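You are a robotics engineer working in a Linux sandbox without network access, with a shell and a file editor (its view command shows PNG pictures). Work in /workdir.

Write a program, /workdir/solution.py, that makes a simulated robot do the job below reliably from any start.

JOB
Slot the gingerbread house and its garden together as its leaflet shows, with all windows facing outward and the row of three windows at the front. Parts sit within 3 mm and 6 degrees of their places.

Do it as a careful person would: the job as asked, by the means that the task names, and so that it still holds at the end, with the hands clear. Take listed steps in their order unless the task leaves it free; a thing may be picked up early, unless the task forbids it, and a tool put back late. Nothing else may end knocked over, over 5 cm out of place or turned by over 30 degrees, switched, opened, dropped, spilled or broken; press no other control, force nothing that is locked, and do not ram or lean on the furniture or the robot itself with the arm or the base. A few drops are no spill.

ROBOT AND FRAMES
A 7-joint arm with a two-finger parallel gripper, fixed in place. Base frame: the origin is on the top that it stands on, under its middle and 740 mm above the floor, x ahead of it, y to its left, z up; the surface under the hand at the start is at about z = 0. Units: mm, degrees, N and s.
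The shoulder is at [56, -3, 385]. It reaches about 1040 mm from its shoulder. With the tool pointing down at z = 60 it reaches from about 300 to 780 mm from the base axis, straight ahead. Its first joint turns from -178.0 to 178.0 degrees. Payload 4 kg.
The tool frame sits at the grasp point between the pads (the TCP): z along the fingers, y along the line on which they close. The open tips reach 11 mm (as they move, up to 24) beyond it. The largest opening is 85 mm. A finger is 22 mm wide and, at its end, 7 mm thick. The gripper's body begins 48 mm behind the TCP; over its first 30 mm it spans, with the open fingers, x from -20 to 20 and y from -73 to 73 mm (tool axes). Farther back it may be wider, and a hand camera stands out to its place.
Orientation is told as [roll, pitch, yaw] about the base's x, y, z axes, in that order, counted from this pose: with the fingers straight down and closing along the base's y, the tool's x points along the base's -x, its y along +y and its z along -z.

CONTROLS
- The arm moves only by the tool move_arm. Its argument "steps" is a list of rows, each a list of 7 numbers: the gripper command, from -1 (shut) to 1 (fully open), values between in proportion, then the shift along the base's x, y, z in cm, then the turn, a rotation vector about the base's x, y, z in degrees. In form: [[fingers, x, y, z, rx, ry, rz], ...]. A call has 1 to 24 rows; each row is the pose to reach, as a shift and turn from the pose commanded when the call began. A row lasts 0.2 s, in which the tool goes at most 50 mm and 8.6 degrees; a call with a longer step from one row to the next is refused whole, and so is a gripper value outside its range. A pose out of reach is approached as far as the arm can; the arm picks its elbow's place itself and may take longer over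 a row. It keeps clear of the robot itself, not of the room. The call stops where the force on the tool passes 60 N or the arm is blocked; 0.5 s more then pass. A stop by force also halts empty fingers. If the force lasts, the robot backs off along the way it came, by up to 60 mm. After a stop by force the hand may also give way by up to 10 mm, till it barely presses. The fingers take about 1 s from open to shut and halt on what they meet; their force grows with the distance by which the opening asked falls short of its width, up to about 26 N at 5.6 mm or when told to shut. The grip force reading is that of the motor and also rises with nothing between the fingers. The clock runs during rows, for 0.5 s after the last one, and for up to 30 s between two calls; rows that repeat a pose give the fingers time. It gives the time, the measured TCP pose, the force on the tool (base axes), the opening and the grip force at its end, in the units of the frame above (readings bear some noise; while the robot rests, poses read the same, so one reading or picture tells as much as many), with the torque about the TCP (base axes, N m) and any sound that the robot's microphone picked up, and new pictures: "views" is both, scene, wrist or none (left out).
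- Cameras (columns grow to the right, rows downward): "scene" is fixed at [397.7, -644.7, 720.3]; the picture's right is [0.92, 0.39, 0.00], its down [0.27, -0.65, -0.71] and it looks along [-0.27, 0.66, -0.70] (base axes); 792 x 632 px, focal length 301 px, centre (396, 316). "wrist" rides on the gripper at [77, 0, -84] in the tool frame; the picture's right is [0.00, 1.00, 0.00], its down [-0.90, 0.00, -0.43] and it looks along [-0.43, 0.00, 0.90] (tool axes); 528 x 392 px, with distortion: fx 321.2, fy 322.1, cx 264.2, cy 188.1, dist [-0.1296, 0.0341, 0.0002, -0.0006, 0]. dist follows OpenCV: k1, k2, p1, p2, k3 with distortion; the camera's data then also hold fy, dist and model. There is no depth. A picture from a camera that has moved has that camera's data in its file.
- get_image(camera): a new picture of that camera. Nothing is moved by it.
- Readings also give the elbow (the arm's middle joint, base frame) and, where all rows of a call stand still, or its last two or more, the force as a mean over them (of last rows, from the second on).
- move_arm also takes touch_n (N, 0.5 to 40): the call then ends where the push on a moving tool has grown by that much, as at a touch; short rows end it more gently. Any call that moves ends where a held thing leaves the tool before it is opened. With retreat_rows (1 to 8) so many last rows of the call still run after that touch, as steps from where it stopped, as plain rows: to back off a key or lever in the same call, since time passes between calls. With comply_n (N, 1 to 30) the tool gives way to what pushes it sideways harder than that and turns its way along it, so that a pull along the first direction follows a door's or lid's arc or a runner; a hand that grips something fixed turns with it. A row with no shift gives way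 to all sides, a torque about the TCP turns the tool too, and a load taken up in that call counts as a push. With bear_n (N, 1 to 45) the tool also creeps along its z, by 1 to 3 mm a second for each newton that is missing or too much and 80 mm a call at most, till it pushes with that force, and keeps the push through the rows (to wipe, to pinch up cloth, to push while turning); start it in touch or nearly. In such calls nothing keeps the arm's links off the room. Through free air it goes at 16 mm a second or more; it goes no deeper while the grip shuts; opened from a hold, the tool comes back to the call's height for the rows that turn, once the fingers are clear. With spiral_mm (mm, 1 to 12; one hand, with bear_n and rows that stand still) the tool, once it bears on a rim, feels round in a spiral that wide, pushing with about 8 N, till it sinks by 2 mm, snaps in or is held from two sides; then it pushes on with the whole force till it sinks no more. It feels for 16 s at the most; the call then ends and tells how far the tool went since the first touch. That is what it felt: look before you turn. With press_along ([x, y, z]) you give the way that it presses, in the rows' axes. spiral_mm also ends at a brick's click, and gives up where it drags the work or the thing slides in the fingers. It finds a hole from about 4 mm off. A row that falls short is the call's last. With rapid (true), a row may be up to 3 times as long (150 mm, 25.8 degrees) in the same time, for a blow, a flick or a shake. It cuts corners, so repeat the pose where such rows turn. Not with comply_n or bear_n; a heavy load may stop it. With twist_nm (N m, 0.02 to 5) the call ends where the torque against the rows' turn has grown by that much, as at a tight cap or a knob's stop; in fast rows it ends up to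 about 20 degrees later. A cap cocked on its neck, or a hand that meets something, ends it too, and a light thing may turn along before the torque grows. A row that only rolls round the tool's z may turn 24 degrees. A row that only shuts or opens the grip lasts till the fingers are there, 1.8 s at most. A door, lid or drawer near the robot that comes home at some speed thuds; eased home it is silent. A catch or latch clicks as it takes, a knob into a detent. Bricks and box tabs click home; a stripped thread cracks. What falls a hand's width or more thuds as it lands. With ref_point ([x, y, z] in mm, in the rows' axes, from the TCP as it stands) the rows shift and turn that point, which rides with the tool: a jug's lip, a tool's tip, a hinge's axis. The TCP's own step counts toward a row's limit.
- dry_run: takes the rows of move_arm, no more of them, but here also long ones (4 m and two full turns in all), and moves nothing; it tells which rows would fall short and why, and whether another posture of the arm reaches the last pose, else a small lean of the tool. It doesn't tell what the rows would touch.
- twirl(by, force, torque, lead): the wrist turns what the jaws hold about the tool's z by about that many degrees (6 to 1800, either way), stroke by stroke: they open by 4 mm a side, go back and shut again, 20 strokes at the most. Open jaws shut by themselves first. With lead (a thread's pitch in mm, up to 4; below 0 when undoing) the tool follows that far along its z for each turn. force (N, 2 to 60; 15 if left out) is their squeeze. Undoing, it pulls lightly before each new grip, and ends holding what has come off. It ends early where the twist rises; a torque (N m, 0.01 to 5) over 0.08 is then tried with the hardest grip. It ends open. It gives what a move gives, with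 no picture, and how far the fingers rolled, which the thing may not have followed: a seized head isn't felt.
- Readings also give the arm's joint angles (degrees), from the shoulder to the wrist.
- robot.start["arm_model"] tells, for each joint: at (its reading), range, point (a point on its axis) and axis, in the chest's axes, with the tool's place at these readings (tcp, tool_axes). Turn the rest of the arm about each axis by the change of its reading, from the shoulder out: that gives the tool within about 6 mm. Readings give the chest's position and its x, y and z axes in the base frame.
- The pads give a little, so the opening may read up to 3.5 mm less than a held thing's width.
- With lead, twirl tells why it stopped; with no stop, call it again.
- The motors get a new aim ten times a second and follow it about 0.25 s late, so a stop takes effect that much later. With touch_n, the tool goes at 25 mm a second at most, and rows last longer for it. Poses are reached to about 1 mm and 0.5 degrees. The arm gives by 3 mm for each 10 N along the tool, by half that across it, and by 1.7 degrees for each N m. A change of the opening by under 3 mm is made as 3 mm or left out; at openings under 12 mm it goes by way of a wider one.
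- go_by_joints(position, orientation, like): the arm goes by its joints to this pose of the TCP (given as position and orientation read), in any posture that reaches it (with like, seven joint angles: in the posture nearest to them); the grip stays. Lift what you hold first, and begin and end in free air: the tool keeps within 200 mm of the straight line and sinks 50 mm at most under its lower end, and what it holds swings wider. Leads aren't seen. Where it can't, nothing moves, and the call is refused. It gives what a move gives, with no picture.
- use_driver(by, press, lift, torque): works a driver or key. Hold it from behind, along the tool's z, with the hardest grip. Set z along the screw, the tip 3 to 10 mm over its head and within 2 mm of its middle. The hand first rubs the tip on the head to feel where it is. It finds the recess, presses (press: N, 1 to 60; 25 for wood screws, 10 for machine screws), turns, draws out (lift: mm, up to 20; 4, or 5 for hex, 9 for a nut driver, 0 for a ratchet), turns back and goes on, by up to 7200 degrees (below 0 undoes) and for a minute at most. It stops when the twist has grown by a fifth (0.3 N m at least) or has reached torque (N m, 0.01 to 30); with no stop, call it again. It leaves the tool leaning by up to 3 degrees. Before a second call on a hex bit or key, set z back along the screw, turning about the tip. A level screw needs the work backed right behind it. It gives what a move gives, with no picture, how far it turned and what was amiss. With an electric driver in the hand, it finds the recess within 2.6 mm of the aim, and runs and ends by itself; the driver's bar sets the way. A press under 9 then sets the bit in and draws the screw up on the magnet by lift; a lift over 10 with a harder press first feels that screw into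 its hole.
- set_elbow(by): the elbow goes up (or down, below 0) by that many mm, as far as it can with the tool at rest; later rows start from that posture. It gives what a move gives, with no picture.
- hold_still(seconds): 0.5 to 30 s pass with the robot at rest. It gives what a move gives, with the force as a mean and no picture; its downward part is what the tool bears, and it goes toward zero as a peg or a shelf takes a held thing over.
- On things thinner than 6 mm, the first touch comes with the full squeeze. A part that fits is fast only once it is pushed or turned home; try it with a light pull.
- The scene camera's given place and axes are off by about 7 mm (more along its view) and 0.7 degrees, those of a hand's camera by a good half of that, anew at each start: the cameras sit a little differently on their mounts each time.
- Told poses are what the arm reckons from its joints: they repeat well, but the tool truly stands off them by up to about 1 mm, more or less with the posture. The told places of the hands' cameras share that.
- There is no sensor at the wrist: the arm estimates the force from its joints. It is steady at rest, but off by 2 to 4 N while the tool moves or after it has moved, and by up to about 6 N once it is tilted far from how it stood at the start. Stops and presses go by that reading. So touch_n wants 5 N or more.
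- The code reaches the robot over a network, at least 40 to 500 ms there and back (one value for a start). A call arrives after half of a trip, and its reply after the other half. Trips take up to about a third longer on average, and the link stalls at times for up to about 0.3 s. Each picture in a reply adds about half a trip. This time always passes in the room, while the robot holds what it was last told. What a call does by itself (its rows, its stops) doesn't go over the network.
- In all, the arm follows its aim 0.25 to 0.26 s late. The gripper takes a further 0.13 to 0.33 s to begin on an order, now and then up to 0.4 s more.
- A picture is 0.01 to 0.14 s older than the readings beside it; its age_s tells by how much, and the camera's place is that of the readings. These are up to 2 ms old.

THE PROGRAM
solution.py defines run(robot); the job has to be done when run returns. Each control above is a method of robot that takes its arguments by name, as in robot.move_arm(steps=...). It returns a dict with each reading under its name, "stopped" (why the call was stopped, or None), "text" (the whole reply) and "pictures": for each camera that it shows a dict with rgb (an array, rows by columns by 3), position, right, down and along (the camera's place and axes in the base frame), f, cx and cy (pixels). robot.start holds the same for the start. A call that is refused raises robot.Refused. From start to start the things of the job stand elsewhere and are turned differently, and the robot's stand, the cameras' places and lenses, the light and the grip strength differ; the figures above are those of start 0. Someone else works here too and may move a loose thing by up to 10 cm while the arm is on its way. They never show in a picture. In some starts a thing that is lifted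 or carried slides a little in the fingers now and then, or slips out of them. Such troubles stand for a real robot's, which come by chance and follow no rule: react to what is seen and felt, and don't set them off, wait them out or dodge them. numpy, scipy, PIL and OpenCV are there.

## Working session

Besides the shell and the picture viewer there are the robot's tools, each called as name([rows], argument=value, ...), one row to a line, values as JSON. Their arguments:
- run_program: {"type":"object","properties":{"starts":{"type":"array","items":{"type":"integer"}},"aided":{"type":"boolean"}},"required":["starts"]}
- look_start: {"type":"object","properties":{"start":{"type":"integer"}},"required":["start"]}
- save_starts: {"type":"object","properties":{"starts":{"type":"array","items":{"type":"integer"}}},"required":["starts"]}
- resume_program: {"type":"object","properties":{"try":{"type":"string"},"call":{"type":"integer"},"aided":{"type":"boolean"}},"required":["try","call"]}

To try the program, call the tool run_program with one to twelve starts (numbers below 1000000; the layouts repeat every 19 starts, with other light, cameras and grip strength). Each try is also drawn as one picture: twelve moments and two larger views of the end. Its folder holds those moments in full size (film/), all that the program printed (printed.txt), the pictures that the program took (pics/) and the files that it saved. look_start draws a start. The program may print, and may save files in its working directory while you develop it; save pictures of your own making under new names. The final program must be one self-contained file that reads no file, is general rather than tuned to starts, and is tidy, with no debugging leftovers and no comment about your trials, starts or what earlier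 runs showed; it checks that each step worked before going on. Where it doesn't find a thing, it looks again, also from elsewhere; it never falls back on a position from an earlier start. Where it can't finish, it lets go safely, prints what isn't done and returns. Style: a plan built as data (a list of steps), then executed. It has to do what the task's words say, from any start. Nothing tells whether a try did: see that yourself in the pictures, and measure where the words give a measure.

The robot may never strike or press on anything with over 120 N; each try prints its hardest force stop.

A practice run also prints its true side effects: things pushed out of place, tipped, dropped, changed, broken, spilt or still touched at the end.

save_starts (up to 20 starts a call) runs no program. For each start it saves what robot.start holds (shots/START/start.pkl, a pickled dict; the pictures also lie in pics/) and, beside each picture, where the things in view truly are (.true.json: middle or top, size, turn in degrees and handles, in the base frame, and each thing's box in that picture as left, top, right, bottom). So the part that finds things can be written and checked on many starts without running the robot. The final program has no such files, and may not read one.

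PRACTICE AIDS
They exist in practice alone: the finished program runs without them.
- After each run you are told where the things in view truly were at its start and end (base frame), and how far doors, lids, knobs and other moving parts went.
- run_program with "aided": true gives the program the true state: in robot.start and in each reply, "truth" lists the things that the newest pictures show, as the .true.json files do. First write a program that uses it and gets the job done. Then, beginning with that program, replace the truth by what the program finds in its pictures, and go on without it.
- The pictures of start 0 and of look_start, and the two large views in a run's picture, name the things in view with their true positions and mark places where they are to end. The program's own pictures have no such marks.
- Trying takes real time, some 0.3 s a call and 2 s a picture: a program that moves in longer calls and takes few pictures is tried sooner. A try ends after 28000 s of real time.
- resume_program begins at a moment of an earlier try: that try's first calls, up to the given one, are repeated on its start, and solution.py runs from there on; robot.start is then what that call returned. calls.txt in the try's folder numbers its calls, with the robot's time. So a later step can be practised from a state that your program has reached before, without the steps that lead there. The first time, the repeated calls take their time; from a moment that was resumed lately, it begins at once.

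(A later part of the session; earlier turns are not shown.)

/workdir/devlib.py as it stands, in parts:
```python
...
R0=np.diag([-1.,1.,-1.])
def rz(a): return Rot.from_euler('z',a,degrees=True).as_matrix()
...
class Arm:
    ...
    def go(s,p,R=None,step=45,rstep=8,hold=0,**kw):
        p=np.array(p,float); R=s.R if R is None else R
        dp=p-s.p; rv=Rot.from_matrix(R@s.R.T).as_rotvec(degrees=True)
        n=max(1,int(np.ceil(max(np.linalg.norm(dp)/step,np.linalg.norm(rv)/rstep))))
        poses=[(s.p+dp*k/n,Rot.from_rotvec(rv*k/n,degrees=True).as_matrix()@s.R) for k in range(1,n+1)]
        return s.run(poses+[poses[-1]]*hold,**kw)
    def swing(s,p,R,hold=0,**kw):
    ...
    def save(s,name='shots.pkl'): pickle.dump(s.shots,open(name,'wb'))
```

View /workdir/tmp/a.png

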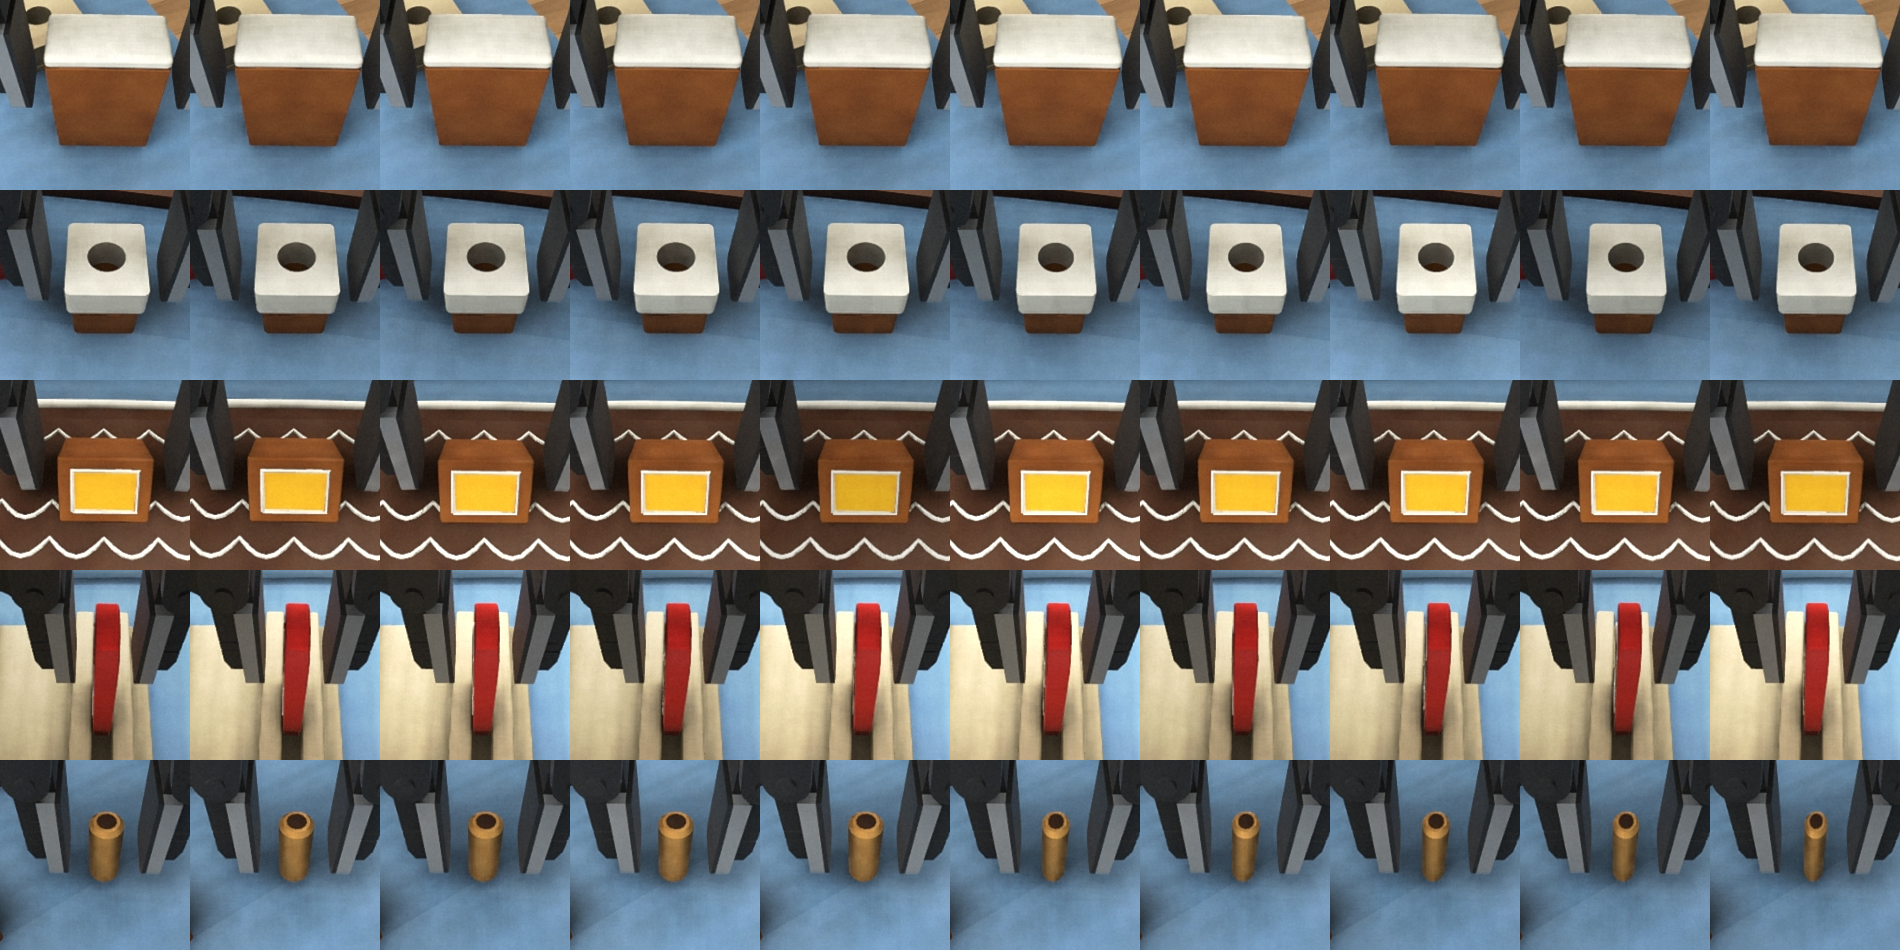

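```bash
cd /workdir; sed -n '32,40p;54,62p;98,106p' runs/008_start1/calls.txt | tr '\n' ';'; cat > tmp/ex5.py <<'E'
def run(robot):
    a=Arm(robot)
    a.go(a.p+[0,0,70],quiet=True)
    def over(p,R,z=250,g=None):
        a.go([a.p[0],a.p[1],max(a.p[2],z)],quiet=True)
        a.swing([p[0],p[1],max(p[2],z)],R,quiet=True,g=g)
    G=lambda w:w/85.2*2-1
    def grip(w,views=None,hold=0):
        t=a.last['time_s']
        r=a.go(a.p,g=G(w),quiet=True,hold=hold,views=views)
        s=f"{r['width']}/{r['grasp_force']}({r['time_s']-t:.1f})"
        return s
    for name,p,yaw,W in (('stack',[641,-13,36.],143,27),('pot',[691,23,36.],100,12),('pot',[722,66,36.],100,12),('trunk',[189,-438,66.],47,8)):
        print(name,len(a.shots))
        R=rz(yaw)@R0;p=np.array(p);over(p,R,200 if name in('stack','roof') else 280,G(W+14));a.go(p,quiet=True)
        grip(W+14,'wrist',1)
        for d in (-1,-1.5,-1.5,-2,-2.5):
            print(d,[grip(W+d) for k in range(6)],[grip(W+14,'wrist',1)])
    a.save()
E
cat devlib.py tmp/ex5.py > solution.py
```

```text
32 63.5 s move_arm;33 65.5 s move_arm;34 67.5 s move_arm;35 69.5 s move_arm;36 71.5 s move_arm;37 73.5 s move_arm;38 75.5 s move_arm;39 77.5 s move_arm;40 79.4 s move_arm;54 105.7 s move_arm;55 107.7 s move_arm;56 109.6 s move_arm;57 111.8 s move_arm;58 113.8 s move_arm;59 116.2 s move_arm;60 118.2 s move_arm;61 120.4 s move_arm;62 122.4 s move_arm;98 198.7 s move_arm;99 200.9 s move_arm;100 202.9 s move_arm;101 205.1 s move_arm;102 207.4 s move_arm;103 209.5 s move_arm;104 211.5 s move_arm;105 213.7 s move_arm;106 215.8 s move_arm;
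```

run_program(starts=[1])

```text
start 1: the program ran to its end; ended at 163 s after 157 calls; force stops 0; side effects: gb pot0 broken; gb pot1 broken; picture: runs/009_start1/film.png
truly, at the start (base frame, mm): gingerbread base middle [454.0, -160.0, 12.0], turned 49.0 degrees; gingerbread gable middle [39.0, -328.0, 95.0], turned 47.0 degrees; gingerbread gable middle [146.0, -215.0, 95.0], turned 47.0 degrees; gingerbread front wall middle [106.0, -395.0, 60.0], turned 47.0 degrees; gingerbread back wall middle [216.0, -279.0, 60.0], turned 47.0 degrees; gingerbread roof middle [573.0, 61.0, 14.0], turned 45.0 degrees; chimney stack middle [641.0, -13.0, 15.0], turned 53.0 degrees; wafer chimney pot middle [691.0, 23.0, 15.0], turned -28.0 degrees; biscuit railing middle [212.0, -523.0, 24.0], turned 47.0 degrees; gingerbread roof middle [507.0, 157.0, 14.0], turned 50.0 degrees; chimney stack middle [709.0, -71.0, 15.0], turned -143.0 degrees; wafer chimney pot middle [722.0, 66.0, 15.0], turned 48.0 degrees; biscuit railing middle [281.0, -450.0, 24.0], turned 47.0 degrees; iced biscuit door middle [350.0, -377.0, 39.0], turned 47.0 degrees; gingerbread bay window middle [714.0, 140.0, 28.0], turned -160.0 degrees; tree trunk biscuit middle [189.0, -438.0, 43.0], turned 47.0 degrees
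truly, at the end (base frame, mm): gingerbread base middle [454.0, -160.0, 12.0], turned 49.0 degrees; gingerbread gable middle [39.0, -328.0, 95.0], turned 47.0 degrees; gingerbread gable middle [146.0, -215.0, 95.0], turned 47.0 degrees; gingerbread front wall middle [106.0, -395.0, 60.0], turned 47.0 degrees; gingerbread back wall middle [216.0, -279.0, 60.0], turned 47.0 degrees; gingerbread roof middle [573.0, 61.0, 14.0], turned 45.0 degrees; chimney stack middle [642.0, -13.0, 15.0], turned 53.0 degrees; wafer chimney pot middle [691.0, 23.0, 15.0], turned -29.0 degrees; biscuit railing middle [212.0, -523.0, 24.0], turned 47.0 degrees; gingerbread roof middle [507.0, 157.0, 14.0], turned 50.0 degrees; chimney stack middle [709.0, -71.0, 15.0], turned -143.0 degrees; wafer chimney pot middle [722.0, 66.0, 15.0], turned 49.0 degrees; biscuit railing middle [281.0, -450.0, 24.0], turned 47.0 degrees; iced biscuit door middle [350.0, -377.0, 39.0], turned 47.0 degrees; gingerbread bay window middle [714.0, 140.0, 28.0], turned -160.0 degrees; tree trunk biscuit middle [189.0, -438.0, 43.0], turned 47.0 degrees
4/3.0(0.8)', '26.4/3.0(0.7)', '26.4/2.9(0.8)', '26.4/3.1(0.8)'] ['40.8/0.1(1.6)']
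STOP stopped in row 1: the held thing left the tool; the commanded pose is now the measured one []
-2 ['23.7/25.6(1.5)', '30.0/1.0(0.6)', '25.2/0.9(0.7)', '25.2/0.2(0.8)', '25.2/0.7(0.8)', '25.2/1.1(0.8)'] ['40.8/0.0(1.3)']
-2.5 ['25.2/0.5(1.2)', '25.2/0.3(0.8)', '25.2/0.4(0.7)', '25.2/0.4(0.8)', '25.2/0.2(0.8)', '25.2/0.1(0.7)'] ['41.2/0.0(1.6)']
pot 6
-1 ['11.6/2.0(1.2)', '11.6/1.7(0.8)', '11.6/1.4(0.7)', '11.6/1.8(0.8)', '11.6/1.7(0.8)', '11.6/2.3(0.7)'] ['25.6/0.0(1.4)']
STOP stopped in row 1: the held thing left the tool; the commanded pose is now the measured one []
-1.5 ['19.6/1.1(1.9)', '10.0/0.0(0.8)', '10.0/0.0(0.8)', '10.0/0.1(0.7)', '10.0/0.0(0.8)', '10.0/0.1(0.8)'] ['26.0/0.1(1.5)']
-1.5 ['10.0/0.0(1.4)', '10.0/0.1(0.8)', '10.0/0.0(0.8)', '10.0/0.0(0.7)', '10.0/0.1(0.8)', '10.0/0.0(0.8)'] ['26.0/0.0(1.3)']
-2 ['10.0/0.1(1.2)', '10.0/0.0(0.8)', '10.0/0.0(0.8)', '10.0/0.0(0.7)', '10.0/0.0(0.8)', '10.0/0.0(0.7)'] ['26.0/0.1(1.6)']
-2.5 ['10.0/0.0(1.4)', '10.0/0.1(0.8)', '10.0/0.1(0.8)', '10.0/0.1(0.7)', '10.0/0.2(0.8)', '10.0/0.0(0.8)'] ['26.0/0.0(1.3)']
pot 12
-1 ['11.6/2.2(1.2)', '11.6/1.7(0.8)', '11.6/2.4(0.7)', '11.6/2.3(0.8)', '11.6/2.2(0.8)', '11.6/2.1(0.7)'] ['25.6/0.1(1.4)']
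STOP stopped in row 1: the held thing left the tool; the commanded pose is now the measured one []
-1.5 ['17.6/1.5(2.2)', '10.4/0.1(0.8)', '10.4/0.1(0.7)', '10.4/0.1(0.8)', '10.4/0.1(0.8)', '10.4/0.0(0.7)'] ['25.6/0.0(1.4)']
-1.5 ['10.4/0.2(1.2)', '10.4/0.1(0.7)', '10.4/0.0(0.8)', '10.4/0.1(0.8)', '10.4/0.0(0.7)', '10.4/0.0(0.8)'] ['25.6/0.1(1.4)']
-2 ['9.2/0.0(1.2)', '9.2/0.3(0.8)', '9.2/0.4(0.7)', '9.2/0.5(0.8)', '9.2/0.3(0.7)', '9.2/0.1(0.8)'] ['26.4/0.1(1.4)']
-2.5 ['9.2/1.3(1.2)', '9.2/1.2(0.7)', '9.2/1.7(0.8)', '9.2/2.1(0.8)', '9.2/1.8(0.7)', '9.2/1.2(0.8)'] ['26.0/0.0(1.4)']
trunk 18
-1 ['8.1/4.9(1.2)', '8.1/5.1(0.8)', '8.1/5.1(0.7)', '8.1/4.9(0.8)', '8.1/5.2(0.7)', '8.1/4.9(0.8)'] ['21.6/0.0(1.4)']
-1.5 ['7.5/25.6(1.2)', '7.5/24.3(0.7)', '7.5/24.7(0.8)', '7.5/24.4(0.8)', '7.5/25.5(0.7)', '7.5/24.5(0.8)'] ['22.0/0.1(1.4)']
-1.5 ['8.1/4.9(1.2)', '8.1/5.2(0.7)', '8.1/5.2(0.8)', '8.1/5.3(0.8)', '8.1/5.0(0.8)', '8.1/4.7(0.7)'] ['21.6/0.1(1.4)']
-2 ['8.1/6.9(1.2)', '8.1/7.7(0.8)', '8.1/7.1(0.7)', '8.1/7.2(0.8)', '8.1/7.3(0.7)', '8.1/6.9(0.8)'] ['21.6/0.0(1.6)']
-2.5 ['7.5/26.0(1.9)', '7.5/26.3(0.7)', '7.5/26.1(0.8)', '7.5/26.0(0.8)', '7.5/26.0(0.7)', '7.5/25.8(0.8)'] ['22.0/0.1(1.6)']
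```

```bash
cd /workdir
cat > tmp/ex5.py <<'E'
def run(robot):
    a=Arm(robot)
    a.go(a.p+[0,0,70],quiet=True)
    def over(p,R,z=250,g=None):
        a.go([a.p[0],a.p[1],max(a.p[2],z)],quiet=True)
        a.swing([p[0],p[1],max(p[2],z)],R,quiet=True,g=g)
    G=lambda w:w/85.2*2-1
    def grip(w,views=None,hold=0):
        r=a.go(a.p,g=G(w),quiet=True,hold=hold,views=views)
        return f"{r['width']}/{r['grasp_force']}"+('!' if r['stopped'] else '')
    for name,p,yaw,W,ds,n in (('trunk',[189,-438,66.],47,8,(.5,.75,1,1.25,1.5,2,2.5,3),6),('pot',[691,23,36.],100,12,(.4,.6,.8,1,1.15,1.3),7),('stack',[641,-13,36.],143,27,(.5,.8,1.1,1.3,1.5,1.7,1.9,2.5,3),5),
        ('bay',[714,140,50.],110,38,(1,1.5,2,2.5,3,4),4),('roof',[573,61,34.],135,32,(1,1.3,1.6,2,2.5,3,4),4)):
        print(name,len(a.shots))
        R=rz(yaw)@R0;p=np.array(p);over(p,R,200 if name in('stack','roof') else 280,G(W+10));a.go(p,quiet=True)
        grip(W+10,'wrist',1)
        for d in ds:
            o=[]
            for k in range(n):
                o.append(grip(W-d,hold=3));grip(W+10)
            print(d,*o)
        grip(W+10,'wrist',1)
    a.save()
E
cat devlib.py tmp/ex5.py > solution.py
```

```text
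(no output)
```

run_program(starts=[20])

```text
start 20: the program ran to its end; ended at 607 s after 400 calls; force stops 0; side effects: none; picture: runs/010_start20/film.png
truly, at the start (base frame, mm): gingerbread base middle [454.0, -160.0, 12.0], turned 49.0 degrees; gingerbread gable middle [39.0, -328.0, 95.0], turned 47.0 degrees; gingerbread gable middle [146.0, -215.0, 95.0], turned 47.0 degrees; gingerbread front wall middle [106.0, -395.0, 60.0], turned 47.0 degrees; gingerbread back wall middle [216.0, -279.0, 60.0], turned 47.0 degrees; gingerbread roof middle [573.0, 61.0, 14.0], turned 45.0 degrees; chimney stack middle [641.0, -13.0, 15.0], turned 53.0 degrees; wafer chimney pot middle [691.0, 23.0, 15.0], turned -28.0 degrees; biscuit railing middle [212.0, -523.0, 24.0], turned 47.0 degrees; gingerbread roof middle [507.0, 157.0, 14.0], turned 50.0 degrees; chimney stack middle [709.0, -71.0, 15.0], turned -143.0 degrees; wafer chimney pot middle [722.0, 66.0, 15.0], turned 48.0 degrees; biscuit railing middle [281.0, -450.0, 24.0], turned 47.0 degrees; iced biscuit door middle [350.0, -377.0, 39.0], turned 47.0 degrees; gingerbread bay window middle [714.0, 140.0, 28.0], turned -160.0 degrees; tree trunk biscuit middle [189.0, -438.0, 43.0], turned 47.0 degrees
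truly, at the end (base frame, mm): gingerbread base middle [454.0, -160.0, 12.0], turned 49.0 degrees; gingerbread gable middle [39.0, -328.0, 95.0], turned 47.0 degrees; gingerbread gable middle [146.0, -215.0, 95.0], turned 47.0 degrees; gingerbread front wall middle [106.0, -395.0, 60.0], turned 47.0 degrees; gingerbread back wall middle [216.0, -279.0, 60.0], turned 47.0 degrees; gingerbread roof middle [573.0, 61.0, 14.0], turned 45.0 degrees; chimney stack middle [641.0, -14.0, 15.0], turned 53.0 degrees; wafer chimney pot middle [691.0, 23.0, 15.0], turned -25.0 degrees; biscuit railing middle [212.0, -523.0, 24.0], turned 47.0 degrees; gingerbread roof middle [507.0, 157.0, 14.0], turned 50.0 degrees; chimney stack middle [709.0, -71.0, 15.0], turned -143.0 degrees; wafer chimney pot middle [722.0, 66.0, 15.0], turned 48.0 degrees; biscuit railing middle [281.0, -450.0, 24.0], turned 47.0 degrees; iced biscuit door middle [350.0, -377.0, 39.0], turned 47.0 degrees; gingerbread bay window middle [714.0, 140.0, 28.0], turned -160.0 degrees; tree trunk biscuit middle [188.0, -438.0, 43.0], turned 47.0 degrees
.0/5.3 7.6/26.4
1.5 8.0/5.5 7.6/27.3 8.0/5.4 7.6/27.4 8.0/5.3 7.6/27.3
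2 7.6/5.9 7.6/8.0 7.6/8.7 7.6/8.9 7.6/8.5 7.6/8.7
2.5 7.6/8.8 7.6/9.0 7.6/8.5 7.6/9.1 7.6/9.0 7.6/8.8
3 7.6/28.2 7.6/27.8 7.6/27.3 7.6/28.2 7.6/28.2 7.6/27.3
pot 2
0.4 12.0/0.5 12.0/0.1 12.0/0.1 12.0/0.1 12.0/0.0 12.0/0.0 12.0/0.2
0.6 11.6/2.6 12.0/1.0 12.0/0.6 12.0/0.0 12.0/0.1 12.0/0.1 12.0/0.1
0.8 11.6/2.3 11.6/1.1 11.6/2.1 11.6/1.0 11.6/3.1 11.6/1.0 11.6/2.4
1 11.6/1.2 11.6/2.3 11.6/1.0 11.6/2.2 11.6/1.0 11.6/2.7 11.6/0.6
1.15 11.6/2.8 11.6/3.5 11.6/2.9 11.6/4.1 11.6/3.4 11.6/3.3 11.6/3.7
1.3 11.6/3.3 11.6/3.1 11.6/3.4 11.6/3.6 11.6/3.1 11.6/3.1 11.6/3.1
stack 4
0.5 26.8/0.3 26.8/0.0 26.8/0.7 26.8/0.1 26.8/0.0
0.8 26.4/1.3 26.8/1.1 26.8/0.4 26.8/0.8 26.4/1.6
1.1 26.8/0.5 26.4/1.7 26.4/0.5 26.4/2.2 26.4/1.2
1.3 26.4/2.5 26.4/1.1 26.4/2.6 26.4/1.2 26.4/1.6
STOP stopped in row 4: the held thing left the tool; the commanded pose is now the measured one []
1.5 26.4/2.5 34.0/0.4! 26.0/0.3 26.0/0.1 26.0/0.0
1.7 24.8/0.0 24.8/0.0 24.8/0.1 24.8/0.0 24.8/0.2
1.9 24.8/0.0 24.8/0.2 24.8/0.0 24.8/0.0 24.8/0.2
2.5 24.8/0.1 24.8/0.0 24.8/0.0 24.8/0.1 24.8/0.1
3 24.4/1.2 24.4/1.2 24.8/0.3 24.4/2.1 24.4/1.1
bay 6
1 37.6/1.2 37.2/2.3 37.6/1.2 37.2/2.0
STOP stopped in row 4: the held thing left the tool; the commanded pose is now the measured one []
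1.5 37.2/2.8 45.2/0.0! 36.9/2.1 37.2/1.3
STOP stopped in row 4: the held thing left the tool; the commanded pose is now the measured one []
2 36.9/2.3 36.4/2.4 43.6/0.9! 36.9/1.0
STOP stopped in row 4: the held thing left the tool; the commanded pose is now the measured one []
STOP stopped in row 4: the held thing left the tool; the commanded pose is now the measured one []
2.5 36.4/2.1! 36.0/2.7 44.0/0.1! 36.4/1.9
3 36.0/2.5 36.0/3.3 36.0/3.6 36.0/3.3
STOP stopped in row 4: the held thing left the tool; the commanded pose is now the measured one []
4 35.6/5.3 35.6/4.4 35.2/4.5! 35.6/3.8
roof 8
1 31.6/1.0 31.6/2.7 31.6/1.1 31.6/2.1
STOP stopped in row 4: the held thing left the tool; the commanded pose is now the measured one []
1.3 31.2/3.2 31.6/0.1! 31.2/2.3 31.6/1.8
STOP stopped in row 4: the held thing left the tool; the commanded pose is now the measured one []
1.6 31.2/2.7 31.2/3.3 31.2/3.5 40.4/0.2!
STOP stopped in row 4: the held thing left the tool; the commanded pose is now the measured one []
2 38.8/0.0 30.4/2.3 30.8/0.2! 30.4/2.6
2.5 30.4/3.1 30.4/3.2 30.4/3.1 30.4/3.2
3 30.4/3.1 30.4/3.1 30.4/4.1 30.4/3.6
4 29.6/7.2 29.6/7.0 29.6/7.3 29.6/7.8
```

```bash
cd /workdir; head -6 runs/010_start20/printed.txt
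cat > tmp/ex5.py <<'E'
def run(robot):
    a=Arm(robot)
    a.go(a.p+[0,0,70],quiet=True)
    def over(p,R,z=250,g=None):
        a.go([a.p[0],a.p[1],max(a.p[2],z)],quiet=True)
        a.swing([p[0],p[1],max(p[2],z)],R,quiet=True,g=g)
    G=lambda w:w/85.2*2-1
    def grip(w,views=None,hold=0):
        r=a.go(a.p,g=G(w),quiet=True,hold=hold,views=views)
        return f"{r['width']}/{r['grasp_force']}"+('!' if r['stopped'] else '')
    for name,p,yaw,W,ds,n in (('gable',[146,-215,160.],47,8,(.4,.6,.8,1,2.2,.6),4),('wall',[216,-279,105.],47,8,(.4,.6,.8,1,2.2,.6),4),('door',[350,-377,72.],47,8,(.4,.6,.8,1,2.2,.6),4),
        ('rail50',[281,-450,44.],137,50,(.5,.8,1,2.2,.5),4),('trunk54',[189,-438,62.],137,54,(.5,.8,1,2.2,.5),4),('crown54',[264,-359,44.],137,54,(.5,.8,1,2.2,.5),4),
        ('bay',[714,140,50.],110,38,(1,4,1,6,1),3),('roof',[573,61,34.],135,32,(1,4,1,6,1),3),('pillar',[607,-41,45.],140,22,(-2,-1,0,.5,1),3)):
        print(name,len(a.shots))
        R=rz(yaw)@R0;p=np.array(p);over(p,R,200 if name in('stack','roof') else 280,G(W+12));a.go(p,quiet=True)
        grip(W+12,'wrist',1)
        for d in ds:
            o=[]
            for k in range(n):
                o.append(grip(W-d,hold=3));grip(W+10)
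            print(d,*o)
        grip(W+12,'wrist',1)
    a.save()
E
cat devlib.py tmp/ex5.py > solution.py
```

```text
trunk 0
0.5 8.0/4.0 8.0/1.3 8.0/0.6 8.0/0.1 8.0/0.1 8.0/0.0
0.75 8.0/4.8 8.0/1.3 8.0/0.8 8.0/0.3 8.0/0.1 8.0/0.0
1 8.0/4.7 8.0/1.4 8.0/4.0 8.0/1.1 8.0/3.7 8.0/1.2
1.25 8.0/6.1 7.6/26.7 8.0/5.8 7.6/26.3 8.0/5.3 7.6/26.4
1.5 8.0/5.5 7.6/27.3 8.0/5.4 7.6/27.4 8.0/5.3 7.6/27.3
```

run_program(starts=[39])

```text
start 39: the program ran to its end; ended at 592 s after 400 calls; force stops 0; side effects: none; picture: runs/011_start39/film.png
truly, at the start (base frame, mm): gingerbread base middle [454.0, -160.0, 12.0], turned 49.0 degrees; gingerbread gable middle [39.0, -328.0, 95.0], turned 47.0 degrees; gingerbread gable middle [146.0, -215.0, 95.0], turned 47.0 degrees; gingerbread front wall middle [106.0, -395.0, 60.0], turned 47.0 degrees; gingerbread back wall middle [216.0, -279.0, 60.0], turned 47.0 degrees; gingerbread roof middle [573.0, 61.0, 14.0], turned 45.0 degrees; chimney stack middle [641.0, -13.0, 15.0], turned 53.0 degrees; wafer chimney pot middle [691.0, 23.0, 15.0], turned -28.0 degrees; biscuit railing middle [212.0, -523.0, 24.0], turned 47.0 degrees; gingerbread roof middle [507.0, 157.0, 14.0], turned 50.0 degrees; chimney stack middle [709.0, -71.0, 15.0], turned -143.0 degrees; wafer chimney pot middle [722.0, 66.0, 15.0], turned 48.0 degrees; biscuit railing middle [281.0, -450.0, 24.0], turned 47.0 degrees; iced biscuit door middle [350.0, -377.0, 39.0], turned 47.0 degrees; gingerbread bay window middle [714.0, 140.0, 28.0], turned -160.0 degrees; tree trunk biscuit middle [189.0, -438.0, 43.0], turned 47.0 degrees
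truly, at the end (base frame, mm): gingerbread base middle [454.0, -160.0, 12.0], turned 49.0 degrees; gingerbread gable middle [39.0, -328.0, 95.0], turned 47.0 degrees; gingerbread gable middle [146.0, -215.0, 95.0], turned 47.0 degrees; gingerbread front wall middle [106.0, -395.0, 60.0], turned 47.0 degrees; gingerbread back wall middle [216.0, -279.0, 60.0], turned 47.0 degrees; gingerbread roof middle [574.0, 60.0, 14.0], turned 45.0 degrees; chimney stack middle [642.0, -13.0, 15.0], turned 52.0 degrees; wafer chimney pot middle [691.0, 23.0, 15.0], turned -28.0 degrees; biscuit railing middle [212.0, -523.0, 24.0], turned 47.0 degrees; gingerbread roof middle [507.0, 157.0, 14.0], turned 50.0 degrees; chimney stack middle [709.0, -71.0, 15.0], turned -143.0 degrees; wafer chimney pot middle [722.0, 66.0, 15.0], turned 48.0 degrees; biscuit railing middle [281.0, -450.0, 24.0], turned 47.0 degrees; iced biscuit door middle [350.0, -377.0, 39.0], turned 47.0 degrees; gingerbread bay window middle [715.0, 140.0, 28.0], turned -160.0 degrees; tree trunk biscuit middle [189.0, -438.0, 43.0], turned 47.0 degrees
gable 0
0.4 8.0/2.1 8.0/0.6 8.0/0.3 8.0/0.0
0.6 8.4/0.0 8.0/2.5 8.0/0.6 8.0/0.3
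0.8 8.0/0.1 7.6/3.8 8.0/1.9 8.0/0.2
1 7.6/4.7 8.0/1.5 7.6/1.7 6.8/1.9
2.2 6.8/2.5 6.8/2.8 6.8/3.7 6.8/3.5
0.6 7.2/0.0 6.8/1.4 8.0/0.1 8.0/0.0
wall 2
0.4 8.0/0.4 8.0/0.1 8.0/0.0 8.4/0.1
0.6 8.0/2.0 8.0/0.5 8.0/0.3 8.0/0.2
0.8 7.6/3.6 8.0/1.2 8.0/0.8 8.0/0.0
STOP stopped in row 4: the held thing left the tool; the commanded pose is now the measured one []
1 7.6/3.7 8.0/1.1 7.6/18.9 6.8/27.0!
2.2 6.8/21.2 6.8/21.5 6.8/21.3 6.8/20.8
0.6 7.2/1.6 7.2/1.8 7.2/1.6 7.2/2.2
door 4
0.4 8.0/2.2 8.0/0.9 8.0/0.3 8.0/0.0
0.6 8.0/0.2 8.4/0.0 8.0/2.9 8.0/1.1
0.8 8.0/0.5 8.0/0.1 8.0/0.1 8.0/3.2
1 8.0/1.2 7.6/18.4 7.6/0.0 7.6/0.5
2.2 7.6/5.4 7.6/6.7 7.6/20.7 7.6/5.6
0.6 7.6/2.8 7.6/2.3 7.6/1.5 7.6/1.0
rail50 6
0.5 50.0/1.6 50.0/1.3 50.0/0.5 50.0/0.0
0.8 50.0/1.8 50.0/0.8 49.6/1.7 50.0/0.9
1 49.6/2.0 49.6/3.1 50.0/0.8 49.6/2.6
2.2 49.6/4.4 49.6/6.2 49.6/3.7 49.6/6.0
0.5 50.0/0.0 50.0/0.0 50.0/0.0 50.0/0.1
trunk54 8
0.5 54.0/0.1 53.6/1.0 53.6/0.1 53.6/0.2
0.8 53.6/0.1 53.6/0.1 53.6/0.1 53.6/0.0
1 53.6/1.9 53.6/0.1 53.6/0.2 53.6/1.8
STOP stopped in row 4: the held thing left the tool; the commanded pose is now the measured one []
2.2 59.7/1.2! 53.2/2.4 53.2/2.7 53.2/3.0
0.5 54.0/0.0 54.0/0.1 54.0/0.0 54.0/0.1
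crown54 10
0.5 54.0/0.1 54.0/0.0 54.0/0.2 54.0/0.1
0.8 53.6/1.9 53.6/0.7 54.0/0.5 53.6/1.7
1 53.6/0.5 53.6/1.8 53.6/0.1 53.6/1.8
STOP stopped in row 4: the held thing left the tool; the commanded pose is now the measured one []
2.2 53.2/4.3! 53.6/2.8 53.2/4.9 53.6/3.7
0.5 54.0/0.1 54.0/0.1 54.0/0.1 54.0/0.0
bay 12
1 37.6/1.3 38.0/1.0 37.6/1.6
4 36.5/7.8 36.5/7.4 36.5/6.9
1 37.6/1.6 38.0/1.4 37.6/0.8
6 35.9/12.1 35.5/13.0 35.9/12.6
1 37.6/0.9 37.2/2.0 37.6/0.4
roof 14
1 31.5/1.5 31.5/0.9 31.5/1.8
4 30.4/9.8 30.4/8.4 30.4/7.6
1 31.5/1.4 31.5/1.8 31.5/1.2
6 30.0/15.6 30.0/15.5 30.0/14.8
1 31.9/0.3 31.5/1.1 31.5/1.0
pillar 16
-2 23.9/0.5 23.9/0.5 23.9/0.1
-1 23.6/1.4 23.6/2.1 23.9/1.2
STOP stopped in row 4: the held thing left the tool; the commanded pose is now the measured one []
0 23.6/3.1 23.6/3.4 23.2/2.2!
0.5 23.2/4.6 23.2/3.4 22.8/5.5
1 22.8/5.8 22.8/5.9 22.8/5.3
```

```bash
cd /workdir; ls; ls tmp runs; cat devlib.py; cat vis0.py
```

```text
devlib.py
pics
runs
shots
solution.py
start0
tmp
vis0.py
runs:
002_start1
003_start1
004_start1
005_start1
006_start1
007_start1
008_start1
009_start1
010_start20
011_start39

tmp:
a.png
b.png
ba.py
ex1.py
ex2.py
ex3.py
ex4.py
ex5.py
geo.py
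he5.npy
l0.png
l1.png
l2.png
l3.png
m1.png
m2.png
m3.png
mont.py
import numpy as np, pickle
from scipy.spatial.transform import Rotation as Rot
R0=np.diag([-1.,1.,-1.])
def rz(a): return Rot.from_euler('z',a,degrees=True).as_matrix()
def ry(a): return Rot.from_euler('y',a,degrees=True).as_matrix()
def rx(a): return Rot.from_euler('x',a,degrees=True).as_matrix()
def R_of(o): return Rot.from_euler('xyz',o,degrees=True).as_matrix()@R0
def o_of(R): return Rot.from_matrix(R@R0.T).as_euler('xyz',degrees=True)
def wrap(a): return (a+180)%360-180
CAM_T=np.array([77.,0,-84]); 
CAM_R=np.array([[0,1,0],[-0.9024,0,-0.4309],[-0.4309,0,0.9024]]).T
AX=np.array([60.,0,0])
def look_pose(target,dist,yaw,dip):
    "camera looks at target from dist, heading yaw, dip degrees below the horizon"
    R=rz(yaw)@ry(-(64.5-dip))@R0
    al=R@CAM_R[:,2]
    return np.array(target,float)-al*dist-R@CAM_T,R
def azim(p): return np.degrees(np.arctan2(p[1],p[0]-60))
def twist(R):
    q=Rot.from_matrix(R@R0.T).as_quat(); return np.degrees(2*np.arctan2(q[2],q[3]))
class Arm:
    def __init__(s,robot):
        s.r=robot; s.last=robot.start; s.sync(); s.g=1.0; s.shots=[]
        s.j7=s.last['joint angles'][6]
    def run(s,poses,g=None,views=None,quiet=False,**kw):
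        if g is not None: s.g=g
        while poses:
            now,poses=poses[:24],poses[24:]
            rows=[[float(x) for x in [s.g,*((p-s.p)/10),*Rot.from_matrix(R@s.R.T).as_rotvec(degrees=True)]] for p,R in now]
            a=dict(kw)
            if views and not poses: a['views']=views
            s.last=s.r.move_arm(steps=rows,**a)
            s.p,s.R=now[-1]
            if s.last['stopped'] or 'out of reach' in s.last['text']:
                print('STOP',s.last['stopped'],[l for l in s.last['text'].split('\n') if 'reach' in l]); s.sync(); break
        if not quiet: print('at',np.round(s.p,1),np.round(o_of(s.R),1),'->',s.last['position'],s.last['orientation'],s.last['joint angles'],s.last['wrist_force'],s.last['width'])
        if views: s.shots.append(s.last)
        return s.last
    def go(s,p,R=None,step=45,rstep=8,hold=0,**kw):
        p=np.array(p,float); R=s.R if R is None else R
        dp=p-s.p; rv=Rot.from_matrix(R@s.R.T).as_rotvec(degrees=True)
        n=max(1,int(np.ceil(max(np.linalg.norm(dp)/step,np.linalg.norm(rv)/rstep))))
        poses=[(s.p+dp*k/n,Rot.from_rotvec(rv*k/n,degrees=True).as_matrix()@s.R) for k in range(1,n+1)]
        return s.run(poses+[poses[-1]]*hold,**kw)
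    def swing(s,p,R,hold=0,**kw):
        p=np.array(p,float)
        a0,a1=azim(s.p),azim(p); r0,r1=[np.hypot(q[0]-60,q[1]) for q in (s.p,p)]
        y0,y1=twist(s.R),twist(R)
        j0=wrap(y0-a0-180); j0+=360*round((s.last['joint angles'][6]-j0)/360)
        j1=wrap(y1-a1-180)
        dy=(j1-j0)+(a1-a0)
        T0=rz(-y0)@s.R; T1=rz(-y1)@R; tv=Rot.from_matrix(T1@T0.T).as_rotvec(degrees=True)
        L=np.linalg.norm([np.radians(a1-a0)*max(r0,r1),r1-r0,p[2]-s.p[2]])
        n=max(1,int(np.ceil(max(L/45,np.hypot(dy,np.linalg.norm(tv))/8))))
        poses=[]
        for k in range(1,n+1):
            t=k/n;a=np.radians(a0+(a1-a0)*t);r=r0+(r1-r0)*t
            poses.append((np.array([60+r*np.cos(a),r*np.sin(a),s.p[2]+(p[2]-s.p[2])*t]),rz(y0+dy*t)@Rot.from_rotvec(tv*t,degrees=True).as_matrix()@T0))
        return s.run(poses+[poses[-1]]*hold,**kw)
    def sync(s):
        s.p=np.array(s.last['position'],float); s.R=R_of(s.last['orientation'])
    def save(s,name='shots.pkl'): pickle.dump(s.shots,open(name,'wb'))
import numpy as np,cv2,pickle
from scipy.spatial.transform import Rotation as Rot
from PIL import Image,ImageDraw
from devlib import *
class Cam:
    def __init__(s,pic,corr=np.zeros(6)):
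        s.pic=pic;s.rgb=pic['rgb'];s.f=np.array([pic['f'],pic.get('fy',pic['f'])]);s.c=np.array([pic['cx'],pic['cy']]);s.d=np.array(pic.get('dist',np.zeros(5)))
        M=np.array([pic['right'],pic['down'],pic['along']]).T
        u,_,v=np.linalg.svd(M);s.R0=u@v;s.p0=np.array(pic['position'],float);s.set(corr)
    def set(s,corr):
        s.p=s.p0+s.R0@corr[:3];s.R=s.R0@Rot.from_rotvec(corr[3:6],degrees=True).as_matrix()
    def proj(s,P):
        q=(np.asarray(P,float)-s.p)@s.R;x=q[...,0]/q[...,2];y=q[...,1]/q[...,2];r=x*x+y*y
        k1,k2,p1,p2,k3=s.d;k=1+r*(k1+r*(k2+r*k3))
        return np.stack([x*k+2*p1*x*y+p2*(r+2*x*x),y*k+p1*(r+2*y*y)+2*p2*x*y],-1)*s.f+s.c
def rect(cam,o,ex,ey,xr,yr,sc):
    xs=np.arange(xr[0],xr[1],1/sc);ys=np.arange(yr[1],yr[0],-1/sc)
    P=np.array(o,float)+xs[None,:,None]*np.array(ex)+ys[:,None,None]*np.array(ey)
    uv=cam.proj(P).astype('f4')
    return cv2.remap(cam.rgb,uv[...,0],uv[...,1],cv2.INTER_CUBIC)
def grid(img,xr,yr,sc,st=10,polys=()):
    im=Image.fromarray(img);d=ImageDraw.Draw(im,'RGBA')
    for x in range(int(np.ceil(xr[0]/st))*st,int(xr[1])+1,st):
        d.line([((x-xr[0])*sc,0),((x-xr[0])*sc,im.size[1])],fill=(0,255,255,70));d.text(((x-xr[0])*sc+2,0),str(x),fill=(255,255,0,255))
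    for y in range(int(np.ceil(yr[0]/st))*st,int(yr[1])+1,st):
        d.line([(0,(yr[1]-y)*sc),(im.size[0],(yr[1]-y)*sc)],fill=(0,255,255,70));d.text((0,(yr[1]-y)*sc-10),str(y),fill=(255,255,0,255))
    for p in polys:
        for x,y in p:
            u,v=(x-xr[0])*sc,(yr[1]-y)*sc;d.ellipse([u-1.5,v-1.5,u+1.5,v+1.5],fill=(255,0,255,255))
    return np.asarray(im)
def load(run): return pickle.load(open(f'runs/{run}/shots.pkl','rb'))
```

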